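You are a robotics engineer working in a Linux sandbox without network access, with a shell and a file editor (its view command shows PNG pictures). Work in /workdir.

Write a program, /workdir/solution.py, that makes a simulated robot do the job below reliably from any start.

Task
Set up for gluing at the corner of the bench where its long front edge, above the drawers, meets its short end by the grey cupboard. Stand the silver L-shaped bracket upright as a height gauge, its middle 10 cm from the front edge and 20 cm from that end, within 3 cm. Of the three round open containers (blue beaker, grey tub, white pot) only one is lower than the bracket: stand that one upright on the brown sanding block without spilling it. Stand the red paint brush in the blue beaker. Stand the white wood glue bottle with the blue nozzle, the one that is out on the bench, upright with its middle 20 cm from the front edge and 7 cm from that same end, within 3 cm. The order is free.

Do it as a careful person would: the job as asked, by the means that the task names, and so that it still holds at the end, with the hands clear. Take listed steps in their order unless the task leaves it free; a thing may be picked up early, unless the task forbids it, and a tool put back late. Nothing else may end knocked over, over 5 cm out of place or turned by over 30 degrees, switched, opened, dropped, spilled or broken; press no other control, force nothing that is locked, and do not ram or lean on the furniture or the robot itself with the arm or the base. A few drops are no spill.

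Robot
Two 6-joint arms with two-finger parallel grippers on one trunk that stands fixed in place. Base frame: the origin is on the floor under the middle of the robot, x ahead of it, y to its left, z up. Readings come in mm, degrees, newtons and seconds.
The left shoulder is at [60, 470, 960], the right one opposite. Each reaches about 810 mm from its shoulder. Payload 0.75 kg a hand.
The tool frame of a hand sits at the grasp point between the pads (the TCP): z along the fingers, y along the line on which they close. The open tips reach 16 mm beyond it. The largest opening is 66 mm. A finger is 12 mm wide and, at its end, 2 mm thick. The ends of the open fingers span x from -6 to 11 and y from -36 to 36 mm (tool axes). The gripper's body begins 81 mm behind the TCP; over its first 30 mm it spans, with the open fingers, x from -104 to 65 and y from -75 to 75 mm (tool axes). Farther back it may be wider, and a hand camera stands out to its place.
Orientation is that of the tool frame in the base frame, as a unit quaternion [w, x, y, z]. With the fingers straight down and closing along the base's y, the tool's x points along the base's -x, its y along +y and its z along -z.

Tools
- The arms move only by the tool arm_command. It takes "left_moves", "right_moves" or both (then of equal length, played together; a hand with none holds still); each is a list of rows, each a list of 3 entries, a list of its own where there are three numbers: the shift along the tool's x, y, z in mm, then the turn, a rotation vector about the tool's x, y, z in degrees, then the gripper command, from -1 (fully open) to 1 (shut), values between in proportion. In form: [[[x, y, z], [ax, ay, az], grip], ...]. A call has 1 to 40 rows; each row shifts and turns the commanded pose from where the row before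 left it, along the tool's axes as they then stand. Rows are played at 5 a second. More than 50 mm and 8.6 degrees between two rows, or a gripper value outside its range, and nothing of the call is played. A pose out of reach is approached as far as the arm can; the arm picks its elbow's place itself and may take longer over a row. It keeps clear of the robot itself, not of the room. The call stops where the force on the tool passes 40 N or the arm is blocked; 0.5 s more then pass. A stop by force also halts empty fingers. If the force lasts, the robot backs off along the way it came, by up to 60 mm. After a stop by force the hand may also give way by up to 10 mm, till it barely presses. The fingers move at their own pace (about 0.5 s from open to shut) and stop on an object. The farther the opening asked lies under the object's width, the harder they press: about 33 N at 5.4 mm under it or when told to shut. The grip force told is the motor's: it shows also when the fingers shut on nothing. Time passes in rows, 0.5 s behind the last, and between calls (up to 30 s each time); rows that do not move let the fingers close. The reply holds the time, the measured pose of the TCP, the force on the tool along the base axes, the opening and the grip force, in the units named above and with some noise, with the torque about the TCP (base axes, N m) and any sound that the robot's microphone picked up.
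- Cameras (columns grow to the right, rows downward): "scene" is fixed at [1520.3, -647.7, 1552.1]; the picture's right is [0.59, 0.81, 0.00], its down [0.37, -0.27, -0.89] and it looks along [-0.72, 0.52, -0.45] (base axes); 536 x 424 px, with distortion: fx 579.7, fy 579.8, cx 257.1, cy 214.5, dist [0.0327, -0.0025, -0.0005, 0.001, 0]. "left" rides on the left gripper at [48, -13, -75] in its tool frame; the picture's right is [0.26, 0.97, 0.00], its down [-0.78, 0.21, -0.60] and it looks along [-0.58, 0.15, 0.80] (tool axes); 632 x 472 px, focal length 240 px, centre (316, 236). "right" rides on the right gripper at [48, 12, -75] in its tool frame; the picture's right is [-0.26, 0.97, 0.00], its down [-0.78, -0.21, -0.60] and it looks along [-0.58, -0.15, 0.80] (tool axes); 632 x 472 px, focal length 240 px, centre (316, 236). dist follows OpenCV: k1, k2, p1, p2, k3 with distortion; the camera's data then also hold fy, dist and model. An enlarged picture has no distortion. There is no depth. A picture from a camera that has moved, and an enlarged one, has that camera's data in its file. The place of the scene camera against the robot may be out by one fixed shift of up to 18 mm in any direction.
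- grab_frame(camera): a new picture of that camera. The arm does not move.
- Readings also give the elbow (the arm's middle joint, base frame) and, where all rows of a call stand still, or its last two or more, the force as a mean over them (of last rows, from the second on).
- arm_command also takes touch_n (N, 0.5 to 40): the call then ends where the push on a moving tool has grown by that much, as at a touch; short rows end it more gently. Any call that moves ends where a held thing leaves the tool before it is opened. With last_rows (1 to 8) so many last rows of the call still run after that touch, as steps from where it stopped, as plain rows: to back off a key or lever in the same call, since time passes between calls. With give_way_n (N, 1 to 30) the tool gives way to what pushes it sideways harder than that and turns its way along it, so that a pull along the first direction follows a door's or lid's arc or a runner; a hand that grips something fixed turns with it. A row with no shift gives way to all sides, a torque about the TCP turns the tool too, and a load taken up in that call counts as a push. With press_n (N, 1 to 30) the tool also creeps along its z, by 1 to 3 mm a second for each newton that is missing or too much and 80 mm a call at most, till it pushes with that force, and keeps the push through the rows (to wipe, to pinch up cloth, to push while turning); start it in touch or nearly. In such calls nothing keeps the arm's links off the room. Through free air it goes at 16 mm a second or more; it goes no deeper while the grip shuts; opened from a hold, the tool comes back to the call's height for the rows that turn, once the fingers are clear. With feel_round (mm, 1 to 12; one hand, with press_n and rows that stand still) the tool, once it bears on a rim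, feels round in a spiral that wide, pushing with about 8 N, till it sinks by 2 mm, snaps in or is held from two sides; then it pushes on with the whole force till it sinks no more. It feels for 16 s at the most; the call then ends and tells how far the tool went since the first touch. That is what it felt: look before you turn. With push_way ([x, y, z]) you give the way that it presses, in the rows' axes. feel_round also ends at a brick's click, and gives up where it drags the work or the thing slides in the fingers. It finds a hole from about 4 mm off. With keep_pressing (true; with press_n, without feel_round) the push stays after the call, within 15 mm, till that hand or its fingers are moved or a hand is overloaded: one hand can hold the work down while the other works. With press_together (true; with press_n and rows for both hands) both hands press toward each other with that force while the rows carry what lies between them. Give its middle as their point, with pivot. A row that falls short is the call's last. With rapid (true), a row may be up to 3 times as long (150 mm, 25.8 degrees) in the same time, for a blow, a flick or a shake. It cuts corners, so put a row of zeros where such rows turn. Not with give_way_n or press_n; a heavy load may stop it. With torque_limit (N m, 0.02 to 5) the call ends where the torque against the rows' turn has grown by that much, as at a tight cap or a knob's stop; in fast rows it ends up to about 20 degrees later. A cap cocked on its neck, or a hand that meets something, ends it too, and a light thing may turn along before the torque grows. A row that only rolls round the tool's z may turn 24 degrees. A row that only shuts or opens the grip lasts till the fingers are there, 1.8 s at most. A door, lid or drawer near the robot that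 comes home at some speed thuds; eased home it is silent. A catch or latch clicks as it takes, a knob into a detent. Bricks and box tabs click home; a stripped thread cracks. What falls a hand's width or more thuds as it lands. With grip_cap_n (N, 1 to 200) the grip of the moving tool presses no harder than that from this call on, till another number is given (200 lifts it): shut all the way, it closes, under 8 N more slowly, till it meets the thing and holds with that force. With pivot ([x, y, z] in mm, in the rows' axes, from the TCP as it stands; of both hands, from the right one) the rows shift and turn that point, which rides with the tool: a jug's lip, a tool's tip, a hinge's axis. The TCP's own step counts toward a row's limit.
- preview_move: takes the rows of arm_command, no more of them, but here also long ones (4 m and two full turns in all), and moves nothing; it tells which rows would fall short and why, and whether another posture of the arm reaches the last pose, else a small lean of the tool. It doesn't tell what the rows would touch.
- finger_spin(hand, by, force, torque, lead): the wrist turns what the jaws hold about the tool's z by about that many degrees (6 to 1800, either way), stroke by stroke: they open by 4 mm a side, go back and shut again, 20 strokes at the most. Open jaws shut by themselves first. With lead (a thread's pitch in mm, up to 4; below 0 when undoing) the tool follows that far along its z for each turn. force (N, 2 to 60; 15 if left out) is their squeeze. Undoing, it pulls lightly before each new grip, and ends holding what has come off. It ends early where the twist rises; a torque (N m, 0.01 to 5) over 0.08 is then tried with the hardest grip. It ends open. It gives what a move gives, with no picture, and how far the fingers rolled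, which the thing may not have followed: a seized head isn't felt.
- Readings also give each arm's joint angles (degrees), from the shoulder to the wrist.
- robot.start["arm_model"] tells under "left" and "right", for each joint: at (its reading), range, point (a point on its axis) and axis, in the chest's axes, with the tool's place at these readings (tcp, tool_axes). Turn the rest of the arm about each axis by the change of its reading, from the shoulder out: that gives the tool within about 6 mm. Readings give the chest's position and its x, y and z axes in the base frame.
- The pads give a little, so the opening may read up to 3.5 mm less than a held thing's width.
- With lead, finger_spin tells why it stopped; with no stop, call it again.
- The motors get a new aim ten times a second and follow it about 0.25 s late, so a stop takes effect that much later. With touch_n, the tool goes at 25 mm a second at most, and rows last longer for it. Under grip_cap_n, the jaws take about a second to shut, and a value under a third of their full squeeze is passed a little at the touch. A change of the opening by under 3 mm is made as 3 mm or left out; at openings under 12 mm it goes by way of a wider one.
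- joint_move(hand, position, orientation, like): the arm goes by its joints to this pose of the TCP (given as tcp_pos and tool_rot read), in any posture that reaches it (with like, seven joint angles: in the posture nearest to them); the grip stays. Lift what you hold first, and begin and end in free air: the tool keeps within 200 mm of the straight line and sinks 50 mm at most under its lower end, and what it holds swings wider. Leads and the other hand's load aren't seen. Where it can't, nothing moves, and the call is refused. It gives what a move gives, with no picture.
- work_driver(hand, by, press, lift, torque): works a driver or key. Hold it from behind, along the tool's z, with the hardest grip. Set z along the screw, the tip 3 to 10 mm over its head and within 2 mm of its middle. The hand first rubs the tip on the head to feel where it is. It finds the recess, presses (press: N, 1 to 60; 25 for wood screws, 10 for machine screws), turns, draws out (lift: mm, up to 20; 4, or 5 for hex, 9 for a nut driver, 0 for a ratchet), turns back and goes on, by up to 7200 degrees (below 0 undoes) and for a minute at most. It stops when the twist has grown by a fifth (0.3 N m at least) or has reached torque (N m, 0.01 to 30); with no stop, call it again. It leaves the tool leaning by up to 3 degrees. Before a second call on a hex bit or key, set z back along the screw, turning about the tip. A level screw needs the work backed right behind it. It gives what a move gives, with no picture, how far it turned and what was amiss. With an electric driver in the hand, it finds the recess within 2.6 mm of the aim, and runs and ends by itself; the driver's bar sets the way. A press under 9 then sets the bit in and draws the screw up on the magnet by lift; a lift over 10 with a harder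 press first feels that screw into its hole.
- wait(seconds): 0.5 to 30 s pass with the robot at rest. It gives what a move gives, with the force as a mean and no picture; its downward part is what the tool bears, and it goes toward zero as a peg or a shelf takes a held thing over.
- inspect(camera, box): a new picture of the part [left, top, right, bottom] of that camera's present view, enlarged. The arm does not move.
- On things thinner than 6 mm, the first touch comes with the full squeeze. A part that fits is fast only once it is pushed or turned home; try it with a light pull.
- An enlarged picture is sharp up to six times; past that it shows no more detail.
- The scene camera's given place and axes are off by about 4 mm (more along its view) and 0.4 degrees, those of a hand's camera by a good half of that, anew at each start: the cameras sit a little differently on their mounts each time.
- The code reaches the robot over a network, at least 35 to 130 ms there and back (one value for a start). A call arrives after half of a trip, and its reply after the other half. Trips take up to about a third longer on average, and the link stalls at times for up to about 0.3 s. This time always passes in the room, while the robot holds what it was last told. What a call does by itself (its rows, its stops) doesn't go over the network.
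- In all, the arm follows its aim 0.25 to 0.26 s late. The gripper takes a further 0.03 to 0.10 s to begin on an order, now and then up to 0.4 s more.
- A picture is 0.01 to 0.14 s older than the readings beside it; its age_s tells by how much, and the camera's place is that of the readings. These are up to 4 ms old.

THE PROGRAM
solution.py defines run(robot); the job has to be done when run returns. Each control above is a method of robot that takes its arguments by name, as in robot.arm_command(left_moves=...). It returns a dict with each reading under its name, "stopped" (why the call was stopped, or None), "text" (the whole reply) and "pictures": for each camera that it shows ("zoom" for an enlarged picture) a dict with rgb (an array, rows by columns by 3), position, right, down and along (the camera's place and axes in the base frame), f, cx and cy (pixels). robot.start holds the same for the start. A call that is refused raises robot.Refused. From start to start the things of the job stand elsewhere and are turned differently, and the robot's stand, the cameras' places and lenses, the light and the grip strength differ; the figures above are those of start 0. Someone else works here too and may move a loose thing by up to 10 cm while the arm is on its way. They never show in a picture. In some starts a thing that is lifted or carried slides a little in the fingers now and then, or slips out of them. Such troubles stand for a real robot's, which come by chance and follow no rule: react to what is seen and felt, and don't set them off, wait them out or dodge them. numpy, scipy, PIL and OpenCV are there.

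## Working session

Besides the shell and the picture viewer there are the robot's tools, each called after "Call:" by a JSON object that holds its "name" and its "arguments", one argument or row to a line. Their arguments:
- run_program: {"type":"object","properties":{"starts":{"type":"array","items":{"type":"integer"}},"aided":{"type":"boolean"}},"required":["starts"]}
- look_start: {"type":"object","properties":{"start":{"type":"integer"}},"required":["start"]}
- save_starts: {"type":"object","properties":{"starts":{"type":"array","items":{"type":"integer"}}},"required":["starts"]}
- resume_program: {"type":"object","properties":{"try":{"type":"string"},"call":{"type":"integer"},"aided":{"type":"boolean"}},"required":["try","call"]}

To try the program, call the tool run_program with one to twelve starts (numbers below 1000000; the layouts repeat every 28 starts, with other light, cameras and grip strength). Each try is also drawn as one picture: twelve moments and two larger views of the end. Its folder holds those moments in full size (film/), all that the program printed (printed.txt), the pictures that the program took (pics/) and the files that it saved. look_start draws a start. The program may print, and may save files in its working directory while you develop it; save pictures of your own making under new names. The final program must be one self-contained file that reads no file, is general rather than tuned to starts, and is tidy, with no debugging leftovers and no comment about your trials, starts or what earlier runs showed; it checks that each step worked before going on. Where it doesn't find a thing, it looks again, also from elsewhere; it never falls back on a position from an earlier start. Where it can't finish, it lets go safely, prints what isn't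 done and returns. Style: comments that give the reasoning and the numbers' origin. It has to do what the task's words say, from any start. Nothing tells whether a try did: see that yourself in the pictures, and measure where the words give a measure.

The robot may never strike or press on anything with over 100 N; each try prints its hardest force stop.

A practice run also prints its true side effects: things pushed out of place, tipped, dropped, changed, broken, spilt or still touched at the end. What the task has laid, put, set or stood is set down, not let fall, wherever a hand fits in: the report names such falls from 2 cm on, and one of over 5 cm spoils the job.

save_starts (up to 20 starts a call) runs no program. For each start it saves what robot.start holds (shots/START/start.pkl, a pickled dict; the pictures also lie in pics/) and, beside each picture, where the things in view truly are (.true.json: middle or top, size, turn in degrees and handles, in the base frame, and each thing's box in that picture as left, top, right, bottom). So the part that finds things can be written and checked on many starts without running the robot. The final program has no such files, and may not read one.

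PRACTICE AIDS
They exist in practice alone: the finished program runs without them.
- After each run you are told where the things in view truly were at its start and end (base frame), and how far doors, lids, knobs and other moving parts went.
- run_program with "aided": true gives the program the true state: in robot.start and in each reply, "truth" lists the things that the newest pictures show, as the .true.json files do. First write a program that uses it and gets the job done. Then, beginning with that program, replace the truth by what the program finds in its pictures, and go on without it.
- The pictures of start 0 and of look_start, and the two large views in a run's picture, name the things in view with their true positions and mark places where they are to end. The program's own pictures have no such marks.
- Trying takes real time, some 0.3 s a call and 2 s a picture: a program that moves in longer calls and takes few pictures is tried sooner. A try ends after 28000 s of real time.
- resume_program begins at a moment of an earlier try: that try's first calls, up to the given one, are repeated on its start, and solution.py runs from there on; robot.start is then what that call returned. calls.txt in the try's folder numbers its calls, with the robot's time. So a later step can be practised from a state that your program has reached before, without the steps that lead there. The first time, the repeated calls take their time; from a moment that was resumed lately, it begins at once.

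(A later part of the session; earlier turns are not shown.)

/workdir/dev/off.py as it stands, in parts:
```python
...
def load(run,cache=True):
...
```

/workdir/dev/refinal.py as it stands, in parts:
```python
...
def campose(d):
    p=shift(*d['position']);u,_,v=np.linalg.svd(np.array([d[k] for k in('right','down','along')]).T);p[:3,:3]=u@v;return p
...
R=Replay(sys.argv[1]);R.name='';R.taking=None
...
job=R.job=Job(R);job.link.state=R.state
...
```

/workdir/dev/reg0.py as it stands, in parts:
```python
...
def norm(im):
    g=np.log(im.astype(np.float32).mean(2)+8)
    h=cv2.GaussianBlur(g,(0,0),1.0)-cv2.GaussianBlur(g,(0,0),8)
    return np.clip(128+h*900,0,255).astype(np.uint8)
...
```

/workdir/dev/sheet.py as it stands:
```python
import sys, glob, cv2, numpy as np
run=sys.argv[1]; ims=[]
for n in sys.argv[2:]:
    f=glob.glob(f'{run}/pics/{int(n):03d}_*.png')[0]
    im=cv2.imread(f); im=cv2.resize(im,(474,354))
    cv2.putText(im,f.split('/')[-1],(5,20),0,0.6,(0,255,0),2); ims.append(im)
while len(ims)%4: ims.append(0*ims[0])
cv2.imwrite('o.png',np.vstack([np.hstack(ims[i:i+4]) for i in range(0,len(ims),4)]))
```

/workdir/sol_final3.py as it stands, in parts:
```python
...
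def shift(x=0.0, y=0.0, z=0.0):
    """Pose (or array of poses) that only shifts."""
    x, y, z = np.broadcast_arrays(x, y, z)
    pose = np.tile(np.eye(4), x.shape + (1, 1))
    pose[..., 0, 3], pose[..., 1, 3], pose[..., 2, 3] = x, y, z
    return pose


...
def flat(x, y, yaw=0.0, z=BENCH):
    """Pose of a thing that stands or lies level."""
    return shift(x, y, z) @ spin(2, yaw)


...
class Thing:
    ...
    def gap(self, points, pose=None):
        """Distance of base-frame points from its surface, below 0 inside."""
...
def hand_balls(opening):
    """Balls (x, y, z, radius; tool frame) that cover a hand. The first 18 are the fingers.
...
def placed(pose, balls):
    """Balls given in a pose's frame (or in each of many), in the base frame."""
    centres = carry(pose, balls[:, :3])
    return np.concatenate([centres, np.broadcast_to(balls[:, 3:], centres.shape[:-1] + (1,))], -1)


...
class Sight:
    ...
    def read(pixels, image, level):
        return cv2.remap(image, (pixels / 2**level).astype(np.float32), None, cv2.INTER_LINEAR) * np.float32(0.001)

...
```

Call:
{"name": "run_program", "arguments": {
  "starts": [4004,4005,4006,4007,4008,4009,4010,4011,4012,4013]
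}}

```text
start 4004: the program ran to its end; ended at 517 s after 392 calls; force stops 0; side effects: none; picture: runs/037_start4004/film.png
truly, at the start (base frame, mm): angle bracket middle [585.0, 124.0, 880.0], turned 30.0 degrees; workbench top top [1203.0, -352.0, 850.0], turned -135.0 degrees; glue pot middle [436.0, 97.0, 870.0], turned -128.0 degrees; sanding block middle [368.0, -50.0, 865.0], turned -46.0 degrees; paint brush middle [747.0, -239.0, 857.0], turned -160.0 degrees; water beaker middle [617.0, 30.0, 890.0], turned -103.0 degrees; glue bottle middle [694.0, 148.0, 937.0], turned -33.0 degrees; hand vacuum power button middle [280.0, 877.0, 952.0], slid to -0.0 (shut 0.0, open 2.0); frontless drawer box middle [460.0, 672.0, 863.0], turned -135.0 degrees; hand vacuum middle [214.0, 923.0, 876.0], turned -35.0 degrees; drawer box right wheel middle [451.0, 471.0, 842.0], turned to 0.0 degrees (shut 0.0, open 360.0); drawer box left wheel middle [660.0, 680.0, 842.0], turned to 0.0 degrees (shut 0.0, open 360.0)
truly, at the end (base frame, mm): angle bracket middle [498.0, -69.0, 880.0], turned 15.0 degrees; workbench top top [1203.0, -352.0, 850.0], turned -135.0 degrees; glue pot middle [370.0, -52.0, 900.0], turned -128.0 degrees; sanding block middle [368.0, -50.0, 865.0], turned -46.0 degrees; paint brush middle [607.0, 10.0, 936.0], turned 62.0 degrees; water beaker middle [617.0, 30.0, 890.0], turned -103.0 degrees; glue bottle middle [478.0, 95.0, 937.0], turned -70.0 degrees; drawer box right wheel middle [451.0, 471.0, 842.0], turned to 0.0 degrees (shut 0.0, open 360.0); glue tub middle [665.0, -71.0, 893.0], turned -135.0 degrees; frontless drawer box middle [460.0, 672.0, 863.0], turned -135.0 degrees; right cam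 lock middle [280.0, 659.0, 892.0], turned to 0.0 degrees (shut 0.0, open 185.0)
truly, parts that move: hand vacuum power button slides from 0 (shut) to 2 (open) mm: -0 at the start, -0 to -0 on the way, -0 at the end; drawer box right wheel turns from 0 (shut) to 360 (open) degrees: 0 at the start, 0 to 0 on the way, 0 at the end; drawer box left wheel turns from 0 (shut) to 360 (open) degrees: 0 at the start, 0 to 0 on the way, 0 at the end; mirror panel turns from 0 (shut) to 50 (open) degrees: 0 at the start, 0 to 0 on the way, 0 at the end; mirror light key slides from 0 (shut) to 3 (open) mm: -0 at the start, -0 to -0 on the way, -0 at the end; right cam lock turns from 0 (shut) to 185 (open) degrees: 0 at the start, 0 to 0 on the way, 0 at the end
Trouble: the brush is not in the hand as it should be
Trouble: left arm stopped: stopped in row 1 (right hand): the held thing left the tool; the commanded pose is now the measured one
The job is done.

start 4005: the program ran to its end; ended at 512 s after 378 calls; force stops 0; side effects: none; picture: runs/037_start4005/film.png
truly, at the start (base frame, mm): angle bracket middle [508.0, 230.0, 880.0], turned -46.0 degrees; workbench top top [1168.0, -317.0, 850.0], turned -135.0 degrees; glue pot middle [438.0, 139.0, 870.0], turned 51.0 degrees; sanding block middle [307.0, 48.0, 865.0], turned 58.0 degrees; paint brush middle [577.0, -170.0, 857.0], turned 170.0 degrees; water beaker middle [614.0, 89.0, 890.0], turned 25.0 degrees; glue bottle middle [605.0, 217.0, 937.0], turned 65.0 degrees; glue tub middle [629.0, -35.0, 893.0], turned -135.0 degrees; drawer box right wheel middle [416.0, 506.0, 842.0], turned to 0.0 degrees (shut 0.0, open 360.0)
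truly, at the end (base frame, mm): angle bracket middle [463.0, -36.0, 880.0], turned -105.0 degrees; workbench top top [1168.0, -317.0, 850.0], turned -135.0 degrees; glue pot middle [305.0, 45.0, 900.0], turned 23.0 degrees; sanding block middle [306.0, 49.0, 865.0], turned 59.0 degrees; paint brush middle [606.0, 68.0, 936.0], turned 70.0 degrees; water beaker middle [614.0, 89.0, 890.0], turned 25.0 degrees; glue bottle middle [440.0, 134.0, 937.0], turned 35.0 degrees; drawer box right wheel middle [416.0, 506.0, 842.0], turned to 0.0 degrees (shut 0.0, open 360.0); glue tub middle [629.0, -35.0, 893.0], turned -135.0 degrees; frontless drawer box middle [424.0, 707.0, 863.0], turned -135.0 degrees
truly, parts that move: drawer box right wheel turns from 0 (shut) to 360 (open) degrees: 0 at the start, 0 to 0 on the way, 0 at the end; mirror panel turns from 0 (shut) to 50 (open) degrees: 0 at the start, 0 to 0 on the way, 0 at the end; left bench drawer slides from 0 (shut) to 380 (open) mm: 0 at the start, 0 to 0 on the way, 0 at the end; mirror light key slides from 0 (shut) to 3 (open) mm: -0 at the start, -0 to -0 on the way, -0 at the end
Trouble: the bracket has slid in the fingers
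Trouble: the brush has moved
Trouble: the bottle has slid in the fingers
Trouble: the bottle has slipped out
The job is done.

start 4006: the program ran to its end; ended at 507 s after 397 calls; force stops 0; side effects: none; picture: runs/037_start4006/film.png
truly, at the start (base frame, mm): angle bracket middle [498.0, 180.0, 880.0], turned 145.0 degrees; workbench top top [1168.0, -317.0, 850.0], turned -135.0 degrees; glue pot middle [448.0, 129.0, 870.0], turned -44.0 degrees; sanding block middle [359.0, 67.0, 865.0], turned 121.0 degrees; paint brush middle [690.0, -266.0, 857.0], turned 102.0 degrees; water beaker middle [539.0, 38.0, 890.0], turned 159.0 degrees; glue bottle middle [685.0, 125.0, 937.0], turned 62.0 degrees; glue tub middle [629.0, -35.0, 893.0], turned -135.0 degrees
truly, at the end (base frame, mm): angle bracket middle [465.0, -35.0, 880.0], turned 150.0 degrees; workbench top top [1168.0, -317.0, 850.0], turned -135.0 degrees; glue pot middle [363.0, 62.0, 900.0], turned -62.0 degrees; sanding block middle [359.0, 67.0, 865.0], turned 121.0 degrees; paint brush middle [561.0, 43.0, 936.0], turned -166.0 degrees; water beaker middle [539.0, 37.0, 890.0], turned 161.0 degrees; glue bottle middle [443.0, 129.0, 937.0], turned 3.0 degrees; drawer box right wheel middle [416.0, 506.0, 842.0], turned to 0.0 degrees (shut 0.0, open 360.0); glue tub middle [629.0, -35.0, 893.0], turned -135.0 degrees
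truly, parts that move: drawer box right wheel turns from 0 (shut) to 360 (open) degrees: 0 at the start, 0 to 0 on the way, 0 at the end; mirror panel turns from 0 (shut) to 50 (open) degrees: 0 at the start, 0 to 0 on the way, 0 at the end; mirror light key slides from 0 (shut) to 3 (open) mm: -0 at the start, -0 to -0 on the way, -0 at the end; left bench drawer slides from 0 (shut) to 380 (open) mm: 0 at the start, 0 to 0 on the way, 0 at the end
Trouble: the bracket has moved
Trouble: right arm stopped: stopped in row 12 (right hand): the held thing left the tool; the commanded pose is now the measured one
The job is done.

start 4007: the program ran to its end; ended at 401 s after 321 calls; force stops 0; side effects: none; picture: runs/037_start4007/film.png
truly, at the start (base frame, mm): angle bracket middle [496.0, 231.0, 880.0], turned -92.0 degrees; workbench top top [1168.0, -317.0, 850.0], turned -135.0 degrees; glue pot middle [538.0, 148.0, 870.0], turned 40.0 degrees; sanding block middle [341.0, 58.0, 865.0], turned 34.0 degrees; paint brush middle [697.0, -231.0, 857.0], turned -78.0 degrees; water beaker middle [613.0, 76.0, 890.0], turned 43.0 degrees; glue bottle middle [657.0, 183.0, 937.0], turned 122.0 degrees; glue tub middle [629.0, -35.0, 893.0], turned -135.0 degrees
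truly, at the end (base frame, mm): angle bracket middle [462.0, -36.0, 880.0], turned -105.0 degrees; workbench top top [1168.0, -317.0, 850.0], turned -135.0 degrees; glue pot middle [343.0, 59.0, 900.0], turned 11.0 degrees; sanding block middle [341.0, 58.0, 865.0], turned 35.0 degrees; paint brush middle [608.0, 53.0, 936.0], turned 78.0 degrees; water beaker middle [613.0, 76.0, 890.0], turned 43.0 degrees; glue bottle middle [442.0, 130.0, 937.0], turned 88.0 degrees; drawer box right wheel middle [416.0, 506.0, 842.0], turned to 0.0 degrees (shut 0.0, open 360.0); glue tub middle [629.0, -35.0, 893.0], turned -135.0 degrees; frontless drawer box middle [424.0, 707.0, 863.0], turned -135.0 degrees
truly, parts that move: drawer box right wheel turns from 0 (shut) to 360 (open) degrees: 0 at the start, 0 to 0 on the way, 0 at the end; mirror panel turns from 0 (shut) to 50 (open) degrees: 0 at the start, 0 to 0 on the way, 0 at the end; mirror light key slides from 0 (shut) to 3 (open) mm: -0 at the start, -0 to -0 on the way, -0 at the end; left bench drawer slides from 0 (shut) to 380 (open) mm: 0 at the start, 0 to 0 on the way, 0 at the end
The job is done.

start 4008: the program ran to its end; ended at 455 s after 363 calls; force stops 0; side effects: none; picture: runs/037_start4008/film.png
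truly, at the start (base frame, mm): angle bracket middle [522.0, 243.0, 880.0], turned 121.0 degrees; workbench top top [1168.0, -246.0, 850.0], turned -135.0 degrees; glue pot middle [433.0, 178.0, 870.0], turned 87.0 degrees; sanding block middle [325.0, 116.0, 865.0], turned 43.0 degrees; paint brush middle [624.0, -120.0, 857.0], turned -22.0 degrees; water beaker middle [537.0, 83.0, 890.0], turned 36.0 degrees; glue bottle middle [586.0, 326.0, 937.0], turned 17.0 degrees; drawer box right wheel middle [416.0, 577.0, 842.0], turned to 0.0 degrees (shut 0.0, open 360.0)
truly, at the end (base frame, mm): angle bracket middle [457.0, 44.0, 880.0], turned -166.0 degrees; workbench top top [1168.0, -246.0, 850.0], turned -135.0 degrees; glue pot middle [324.0, 113.0, 900.0], turned 67.0 degrees; sanding block middle [325.0, 116.0, 865.0], turned 43.0 degrees; paint brush middle [539.0, 61.0, 936.0], turned 92.0 degrees; water beaker middle [537.0, 83.0, 890.0], turned 36.0 degrees; glue bottle middle [440.0, 202.0, 937.0], turned -16.0 degrees; drawer box right wheel middle [416.0, 577.0, 842.0], turned to 0.0 degrees (shut 0.0, open 360.0); mirror panel middle [931.0, 366.0, 1050.0], turned to 0.0 degrees (shut 0.0, open 50.0)
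truly, parts that move: drawer box right wheel turns from 0 (shut) to 360 (open) degrees: 0 at the start, 0 to 0 on the way, 0 at the end; mirror panel turns from 0 (shut) to 50 (open) degrees: 0 at the start, 0 to 0 on the way, 0 at the end; mirror light key slides from 0 (shut) to 3 (open) mm: -0 at the start, -0 to -0 on the way, -0 at the end; left bench drawer slides from 0 (shut) to 380 (open) mm: 0 at the start, 0 to 0 on the way, 0 at the end
Trouble: the bracket has moved
Trouble: the bottle has slid in the fingers
Trouble: the bottle has slipped out
The job is done.

start 4009: the program ran to its end; ended at 371 s after 297 calls; force stops 0; side effects: none; picture: runs/037_start4009/film.png
truly, at the start (base frame, mm): angle bracket middle [495.0, 211.0, 880.0], turned -66.0 degrees; workbench top top [1168.0, -317.0, 850.0], turned -135.0 degrees; glue pot middle [424.0, 170.0, 870.0], turned 41.0 degrees; sanding block middle [353.0, 53.0, 865.0], turned -81.0 degrees; paint brush middle [692.0, -220.0, 857.0], turned -120.0 degrees; water beaker middle [547.0, 57.0, 890.0], turned -94.0 degrees; glue bottle middle [670.0, 132.0, 937.0], turned 141.0 degrees; glue tub middle [629.0, -35.0, 893.0], turned -135.0 degrees
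truly, at the end (base frame, mm): angle bracket middle [465.0, -36.0, 880.0], turned -105.0 degrees; workbench top top [1168.0, -317.0, 850.0], turned -135.0 degrees; glue pot middle [355.0, 49.0, 900.0], turned 16.0 degrees; sanding block middle [353.0, 53.0, 865.0], turned -81.0 degrees; paint brush middle [551.0, 35.0, 936.0], turned 104.0 degrees; water beaker middle [546.0, 57.0, 890.0], turned -94.0 degrees; glue bottle middle [444.0, 127.0, 937.0], turned 160.0 degrees; drawer box right wheel middle [416.0, 506.0, 842.0], turned to 0.0 degrees (shut 0.0, open 360.0); glue tub middle [629.0, -35.0, 893.0], turned -135.0 degrees; frontless drawer box middle [424.0, 707.0, 863.0], turned -135.0 degrees
truly, parts that move: drawer box right wheel turns from 0 (shut) to 360 (open) degrees: 0 at the start, 0 to 0 on the way, 0 at the end; mirror panel turns from 0 (shut) to 50 (open) degrees: 0 at the start, 0 to 0 on the way, 0 at the end; left bench drawer slides from 0 (shut) to 380 (open) mm: 0 at the start, 0 to 0 on the way, 0 at the end; mirror light key slides from 0 (shut) to 3 (open) mm: -0 at the start, -0 to -0 on the way, -0 at the end
The job is done.

start 4010: the program ran to its end; ended at 507 s after 400 calls; force stops 0; side effects: none; picture: runs/037_start4010/film.png
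truly, at the start (base frame, mm): angle bracket middle [539.0, 290.0, 880.0], turned -177.0 degrees; workbench top top [1204.0, -281.0, 850.0], turned -135.0 degrees; glue pot middle [493.0, 139.0, 870.0], turned 146.0 degrees; sanding block middle [383.0, 79.0, 865.0], turned -33.0 degrees; paint brush middle [651.0, -161.0, 857.0], turned -136.0 degrees; water beaker middle [574.0, 92.0, 890.0], turned -53.0 degrees; glue bottle middle [650.0, 277.0, 937.0], turned -112.0 degrees; glue tub middle [665.0, 0.0, 893.0], turned -135.0 degrees
truly, at the end (base frame, mm): angle bracket middle [499.0, 1.0, 880.0], turned 120.0 degrees; workbench top top [1204.0, -281.0, 850.0], turned -135.0 degrees; glue pot middle [387.0, 76.0, 900.0], turned 128.0 degrees; sanding block middle [383.0, 79.0, 865.0], turned -33.0 degrees; paint brush middle [559.0, 75.0, 936.0], turned 49.0 degrees; water beaker middle [574.0, 92.0, 890.0], turned -53.0 degrees; glue bottle middle [480.0, 165.0, 937.0], turned -147.0 degrees; drawer box right wheel middle [451.0, 542.0, 842.0], turned to 0.0 degrees (shut 0.0, open 360.0); glue tub middle [665.0, 0.0, 893.0], turned -135.0 degrees
truly, parts that move: drawer box right wheel turns from 0 (shut) to 360 (open) degrees: 0 at the start, 0 to 0 on the way, 0 at the end; mirror panel turns from 0 (shut) to 50 (open) degrees: 0 at the start, 0 to 0 on the way, 0 at the end; mirror light key slides from 0 (shut) to 3 (open) mm: -0 at the start, -0 to -0 on the way, -0 at the end; left bench drawer slides from 0 (shut) to 380 (open) mm: 0 at the start, 0 to 0 on the way, 0 at the end
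Trouble: the bracket has moved
Trouble: left arm stopped: stopped in row 10 (left hand): the held thing left the tool; the commanded pose is now the measured one
The job is done.

start 4011: the program ran to its end; ended at 403 s after 309 calls; force stops 0; side effects: none; picture: runs/037_start4011/film.png
truly, at the start (base frame, mm): angle bracket middle [538.0, 144.0, 880.0], turned 117.0 degrees; workbench top top [1168.0, -317.0, 850.0], turned -135.0 degrees; glue pot middle [432.0, 115.0, 870.0], turned 176.0 degrees; sanding block middle [322.0, 30.0, 865.0], turned -119.0 degrees; paint brush middle [587.0, -136.0, 857.0], turned 135.0 degrees; water beaker middle [646.0, 93.0, 890.0], turned 38.0 degrees; glue bottle middle [599.0, 226.0, 937.0], turned -75.0 degrees; glue tub middle [629.0, -35.0, 893.0], turned -135.0 degrees
truly, at the end (base frame, mm): angle bracket middle [464.0, -34.0, 880.0], turned 60.0 degrees; workbench top top [1168.0, -317.0, 850.0], turned -135.0 degrees; glue pot middle [325.0, 30.0, 900.0], turned 159.0 degrees; sanding block middle [322.0, 30.0, 865.0], turned -119.0 degrees; paint brush middle [641.0, 71.0, 936.0], turned 76.0 degrees; water beaker middle [646.0, 93.0, 890.0], turned 38.0 degrees; glue bottle middle [443.0, 131.0, 937.0], turned -110.0 degrees; drawer box right wheel middle [416.0, 506.0, 842.0], turned to 0.0 degrees (shut 0.0, open 360.0); glue tub middle [629.0, -35.0, 893.0], turned -135.0 degrees; frontless drawer box middle [424.0, 707.0, 863.0], turned -135.0 degrees
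truly, parts that move: drawer box right wheel turns from 0 (shut) to 360 (open) degrees: 0 at the start, 0 to 0 on the way, 0 at the end; mirror panel turns from 0 (shut) to 50 (open) degrees: 0 at the start, 0 to 0 on the way, 0 at the end; mirror light key slides from 0 (shut) to 3 (open) mm: -0 at the start, -0 to -0 on the way, -0 at the end
Trouble: the brush has moved
The job is done.

start 4012: the program ran to its end; ended at 358 s after 291 calls; force stops 0; side effects: none; picture: runs/037_start4012/film.png
truly, at the start (base frame, mm): angle bracket middle [516.0, 246.0, 880.0], turned -65.0 degrees; workbench top top [1168.0, -317.0, 850.0], turned -135.0 degrees; glue pot middle [419.0, 140.0, 870.0], turned 137.0 degrees; sanding block middle [348.0, 57.0, 865.0], turned 99.0 degrees; paint brush middle [657.0, -262.0, 857.0], turned -137.0 degrees; water beaker middle [511.0, 46.0, 890.0], turned 164.0 degrees; glue bottle middle [705.0, 118.0, 937.0], turned 42.0 degrees; hand vacuum power button middle [244.0, 912.0, 952.0], slid to -0.0 (shut 0.0, open 2.0); frontless drawer box middle [424.0, 707.0, 863.0], turned -135.0 degrees; hand vacuum middle [178.0, 958.0, 876.0], turned -35.0 degrees; drawer box right wheel middle [416.0, 506.0, 842.0], turned to 0.0 degrees (shut 0.0, open 360.0); glue tub middle [629.0, -35.0, 893.0], turned -135.0 degrees
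truly, at the end (base frame, mm): angle bracket middle [464.0, -35.0, 880.0], turned -90.0 degrees; workbench top top [1168.0, -317.0, 850.0], turned -135.0 degrees; glue pot middle [351.0, 51.0, 900.0], turned 119.0 degrees; sanding block middle [348.0, 57.0, 865.0], turned 99.0 degrees; paint brush middle [517.0, 24.0, 936.0], turned 104.0 degrees; water beaker middle [511.0, 46.0, 890.0], turned 164.0 degrees; glue bottle middle [440.0, 130.0, 937.0], turned -14.0 degrees; drawer box right wheel middle [416.0, 506.0, 842.0], turned to 0.0 degrees (shut 0.0, open 360.0); glue tub middle [629.0, -35.0, 893.0], turned -135.0 degrees; frontless drawer box middle [424.0, 707.0, 863.0], turned -135.0 degrees
truly, parts that move: hand vacuum power button slides from 0 (shut) to 2 (open) mm: -0 at the start, -0 to -0 on the way, -0 at the end; drawer box right wheel turns from 0 (shut) to 360 (open) degrees: 0 at the start, 0 to 0 on the way, 0 at the end; mirror panel turns from 0 (shut) to 50 (open) degrees: 0 at the start, 0 to 0 on the way, 0 at the end; mirror light key slides from 0 (shut) to 3 (open) mm: -0 at the start, -0 to -0 on the way, -0 at the end; left bench drawer slides from 0 (shut) to 380 (open) mm: 0 at the start, 0 to 0 on the way, 0 at the end
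The job is done.

start 4013: the program ran to its end; ended at 358 s after 300 calls; force stops 0; side effects: none; picture: runs/037_start4013/film.png
truly, at the start (base frame, mm): angle bracket middle [557.0, 226.0, 880.0], turned 47.0 degrees; workbench top top [1239.0, -317.0, 850.0], turned -135.0 degrees; glue pot middle [472.0, 134.0, 870.0], turned 117.0 degrees; sanding block middle [428.0, -37.0, 865.0], turned 134.0 degrees; paint brush middle [680.0, -218.0, 857.0], turned -122.0 degrees; water beaker middle [664.0, 64.0, 890.0], turned -152.0 degrees; glue bottle middle [660.0, 197.0, 937.0], turned -19.0 degrees
truly, at the end (base frame, mm): angle bracket middle [538.0, -27.0, 880.0], turned 0.0 degrees; workbench top top [1239.0, -317.0, 850.0], turned -135.0 degrees; glue pot middle [392.0, 28.0, 900.0], turned 107.0 degrees; sanding block middle [391.0, 30.0, 865.0], turned 132.0 degrees; paint brush middle [656.0, 43.0, 936.0], turned 71.0 degrees; water beaker middle [664.0, 64.0, 890.0], turned -152.0 degrees; glue bottle middle [512.0, 127.0, 937.0], turned -49.0 degrees; drawer box right wheel middle [486.0, 506.0, 842.0], turned to 0.0 degrees (shut 0.0, open 360.0); glue tub middle [700.0, -35.0, 893.0], turned -135.0 degrees; frontless drawer box middle [495.0, 707.0, 863.0], turned -135.0 degrees
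truly, parts that move: drawer box right wheel turns from 0 (shut) to 360 (open) degrees: 0 at the start, 0 to 0 on the way, 0 at the end; mirror panel turns from 0 (shut) to 50 (open) degrees: 0 at the start, 0 to 0 on the way, 0 at the end; left bench drawer slides from 0 (shut) to 380 (open) mm: 0 at the start, 0 to 0 on the way, 0 at the end; mirror light key slides from 0 (shut) to 3 (open) mm: -0 at the start, -0 to -0 on the way, -0 at the end
Trouble: the block has moved
The job is done.
```

```bash
cd /workdir; python3 - <<'E'
import numpy as np
D={4004:((1203,-352),(498,-69),(478,95),(370,-52),(368,-50),(607,10),(617,30),(617,30)),
4005:((1168,-317),(463,-36),(440,134),(305,45),(306,49),(606,68),(614,89),(614,89)),
4006:((1168,-317),(465,-35),(443,129),(363,62),(359,67),(561,43),(539,37),(539,38)),
4007:((1168,-317),(462,-36),(442,130),(343,59),(341,58),(608,53),(613,76),(613,76)),
4008:((1168,-246),(457,44),(440,202),(324,113),(325,116),(539,61),(537,83),(537,83)),
4009:((1168,-317),(465,-36),(444,127),(355,49),(353,53),(551,35),(546,57),(547,57)),
4010:((1204,-281),(499,1),(480,165),(387,76),(383,79),(559,75),(574,92),(574,92)),
4011:((1168,-317),(464,-34),(443,131),(325,30),(322,30),(641,71),(646,93),(646,93)),
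4012:((1168,-317),(464,-35),(440,130),(351,51),(348,57),(517,24),(511,46),(511,46)),
4013:((1239,-317),(538,-27),(512,127),(392,28),(391,30),(656,43),(664,64),(664,64))}
u=np.array([1,1])/2**.5;v=np.array([1,-1])/2**.5
for k,d in D.items():
    top,br,bo,pot,blk,bru,bk,bk0=map(np.array,d);c=top-900*v-400*u
    f=lambda p:np.array([(p-c)@u,(p-c)@v])
    print(k,'bracket',f(br).round(),'bottle',f(bo).round(),'off %.0f %.0f'%(np.linalg.norm(f(br)-(100,200)),np.linalg.norm(f(bo)-(200,70))),'pot-block %.0f brush-beaker %.0f beaker moved %.0f'%tuple(np.linalg.norm(x) for x in(pot-blk,bru-bk,bk-bk0)))
E
ls runs/037_start4004/pics | grep png | sed -n 105,200p | tr '\n' ' '; echo;  ls runs/037_start4013/pics | grep png | sed -n 50,125p | tr '\n' ' '
```

```text
4004 bracket [102. 201.] bottle [203.  71.] off 2 4 pot-block 3 brush-beaker 22 beaker moved 0
4005 bracket [100. 203.] bottle [204.  66.] off 3 6 pot-block 4 brush-beaker 22 beaker moved 0
4006 bracket [102. 203.] bottle [203.  72.] off 4 3 pot-block 6 brush-beaker 23 beaker moved 1
4007 bracket [ 99. 202.] bottle [203.  71.] off 2 3 pot-block 2 brush-beaker 24 beaker moved 0
4008 bracket [102. 192.] bottle [202.  68.] off 8 3 pot-block 3 brush-beaker 22 beaker moved 0
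4009 bracket [102. 204.] bottle [202.  74.] off 5 5 pot-block 4 brush-beaker 23 beaker moved 1
4010 bracket [101. 202.] bottle [203.  73.] off 2 4 pot-block 5 brush-beaker 23 beaker moved 0
4011 bracket [102. 202.] bottle [204.  71.] off 3 4 pot-block 3 brush-beaker 23 beaker moved 0
4012 bracket [102. 203.] bottle [201.  69.] off 3 2 pot-block 7 brush-beaker 23 beaker moved 0
4013 bracket [109. 199.] bottle [200.  72.] off 9 2 pot-block 2 brush-beaker 22 beaker moved 0
166_zoom.png 167_right.png 168_zoom.png 172_left.png 173_zoom.png 174_right.png 175_zoom.png 180_left.png 181_zoom.png 182_right.png 183_zoom.png 186_left.png 187_zoom.png 188_right.png 189_zoom.png 191_left.png 192_zoom.png 193_right.png 194_zoom.png 200_left.png 201_zoom.png 202_right.png 203_zoom.png 212_left.png 213_zoom.png 214_zoom.png 215_zoom.png 218_left.png 219_zoom.png 220_zoom.png 221_zoom.png 223_left.png 224_zoom.png 225_zoom.png 226_zoom.png 228_left.png 229_zoom.png 230_zoom.png 231_zoom.png 235_left.png 236_zoom.png 237_zoom.png 238_zoom.png 240_left.png 241_zoom.png 242_zoom.png 243_zoom.png 245_left.png 246_zoom.png 247_zoom.png 248_zoom.png 252_right.png 253_zoom.png 254_zoom.png 255_zoom.png 257_right.png 258_zoom.png 259_zoom.png 260_zoom.png 263_right.png 264_zoom.png 265_zoom.png 266_zoom.png 268_right.png 269_zoom.png 270_zoom.png 271_zoom.png 273_right.png 274_zoom.png 275_zoom.png 276_zoom.png 277_left.png 278_zoom.png 279_right.png 280_zoom.png 285_left.png 286_zoom.png 287_right.png 288_zoom.png 290_left.png 291_zoom.png 292_right.png 293_zoom.png 295_left.png 296_zoom.png 297_right.png 298_zoom.png 304_left.png 305_zoom.png 306_right.png 307_zoom.png 309_left.png 310_zoom.png 311_right.png 312_zoom.png 318_left.png 
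075_zoom.png 076_zoom.png 077_left.png 079_zoom.png 080_right.png 081_zoom.png 086_left.png 087_zoom.png 088_right.png 089_zoom.png 092_left.png 093_zoom.png 094_right.png 095_zoom.png 098_left.png 099_zoom.png 100_right.png 101_zoom.png 105_left.png 106_zoom.png 107_right.png 108_zoom.png 111_left.png 112_zoom.png 113_right.png 114_zoom.png 120_left.png 121_zoom.png 122_right.png 123_zoom.png 127_left.png 128_zoom.png 129_right.png 130_zoom.png 134_left.png 135_zoom.png 136_right.png 137_zoom.png 139_left.png 140_zoom.png 141_right.png 142_zoom.png 144_left.png 145_zoom.png 146_right.png 147_zoom.png 152_left.png 153_zoom.png 154_right.png 155_zoom.png 157_left.png 158_zoom.png 159_right.png 160_zoom.png 167_left.png 168_zoom.png 169_right.png 170_zoom.png 173_left.png 174_zoom.png 175_right.png 176_zoom.png 180_left.png 181_zoom.png 182_right.png 183_zoom.png 186_left.png 187_zoom.png 188_right.png 189_zoom.png 192_left.png 193_zoom.png 194_right.png 195_zoom.png 200_left.png 201_zoom.png 
```

View /workdir/runs/037_start4004/film.png

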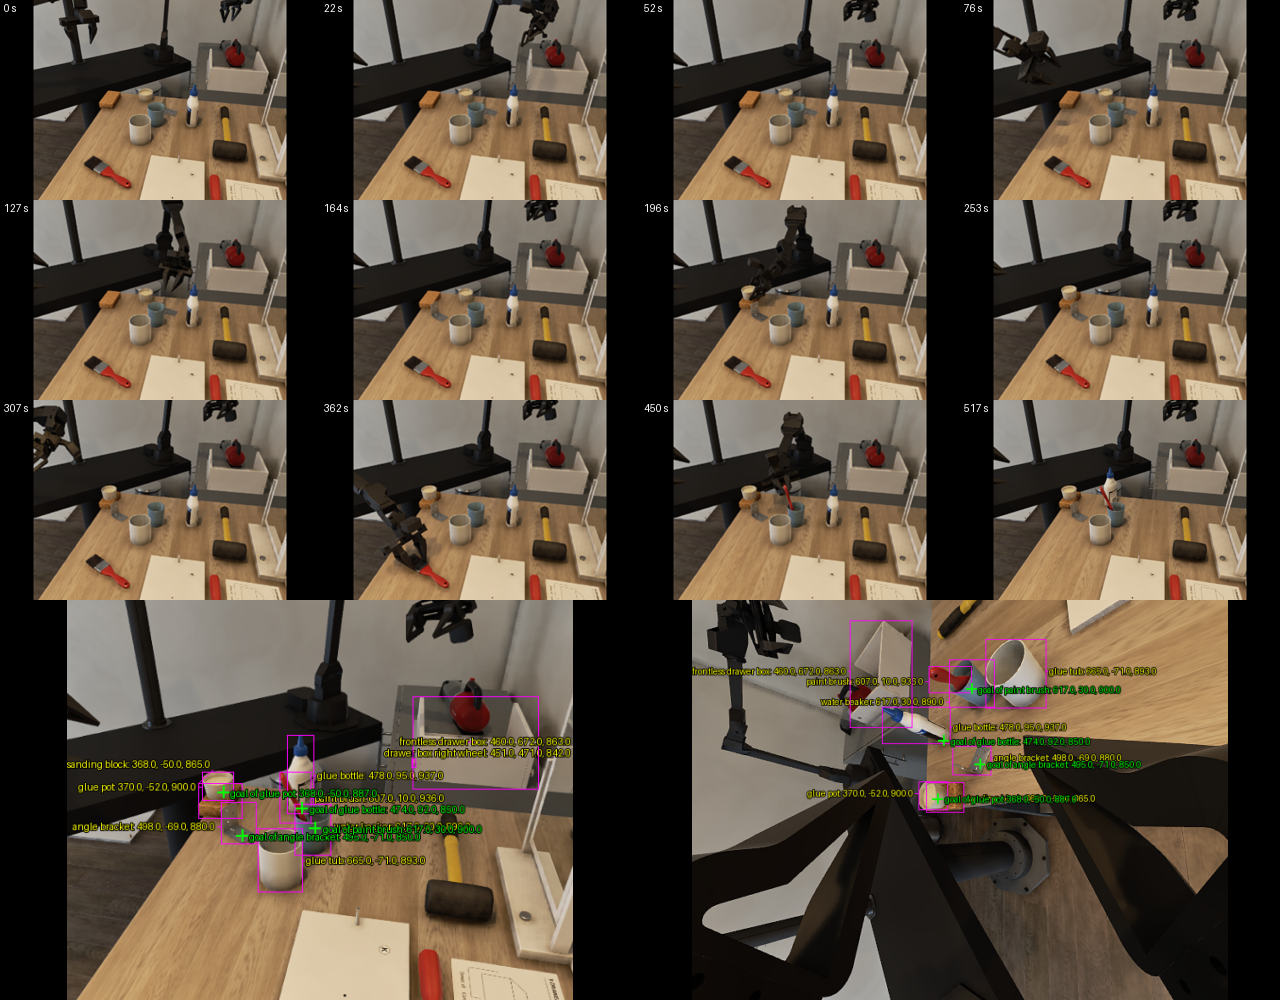

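```bash
cd /workdir; python3 dev/sheet.py runs/037_start4013 80 107 113 122 129 136 141 146 154 159 169 175
```

```text
(no output)
```

View /workdir/o.png

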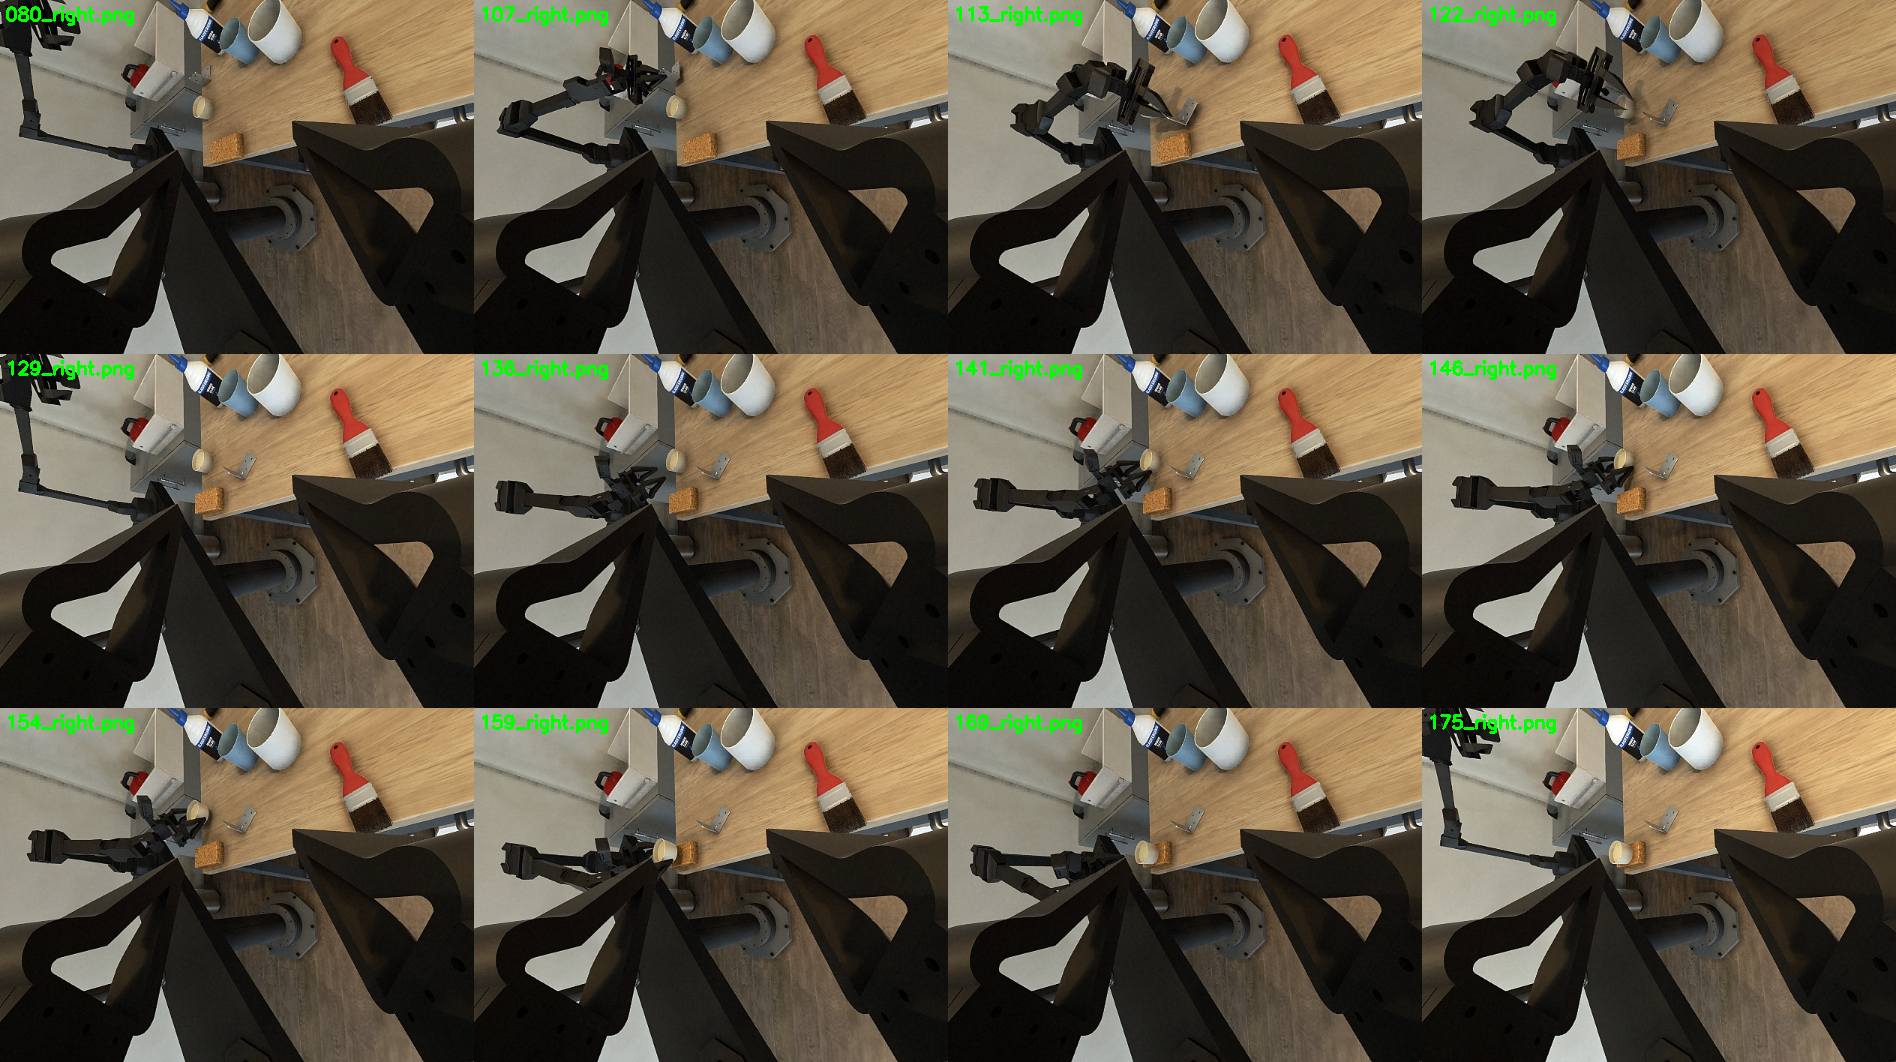

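```bash
cd /workdir; export OMP_NUM_THREADS=1 OPENBLAS_NUM_THREADS=1; cat > /tmp/clr.py <<'E'
import sys;sys.argv=['x','037_start4013','src']
exec(open('/workdir/dev/refinal.py').read().split("if __name__=='__main__':\n    try:job.work")[0])
b=job.things['block'];b.pose=flat(428,-37,134)
P=[campose(json.load(open(f'{R.dir}/pics/{n}_left.json')))@np.linalg.inv(R.mount['left']) for n in(111,120)]
for name,p in(('hover',P[0]),('set down',shift(z=-24)@P[0]),('left',P[1])):
    balls=placed(p,hand_balls(30));print(name,p[:3,3].round(),'gap to block %.0f'%(b.gap(balls[:,:3])-balls[:,3]).min())
E
python3 /tmp/clr.py; cmp solution.py sol_final3.py && echo final
```

```text
hover [508. -19. 930.] gap to block 42
set down [508. -19. 906.] gap to block 24
left [511.  41. 946.] gap to block 83
final
```

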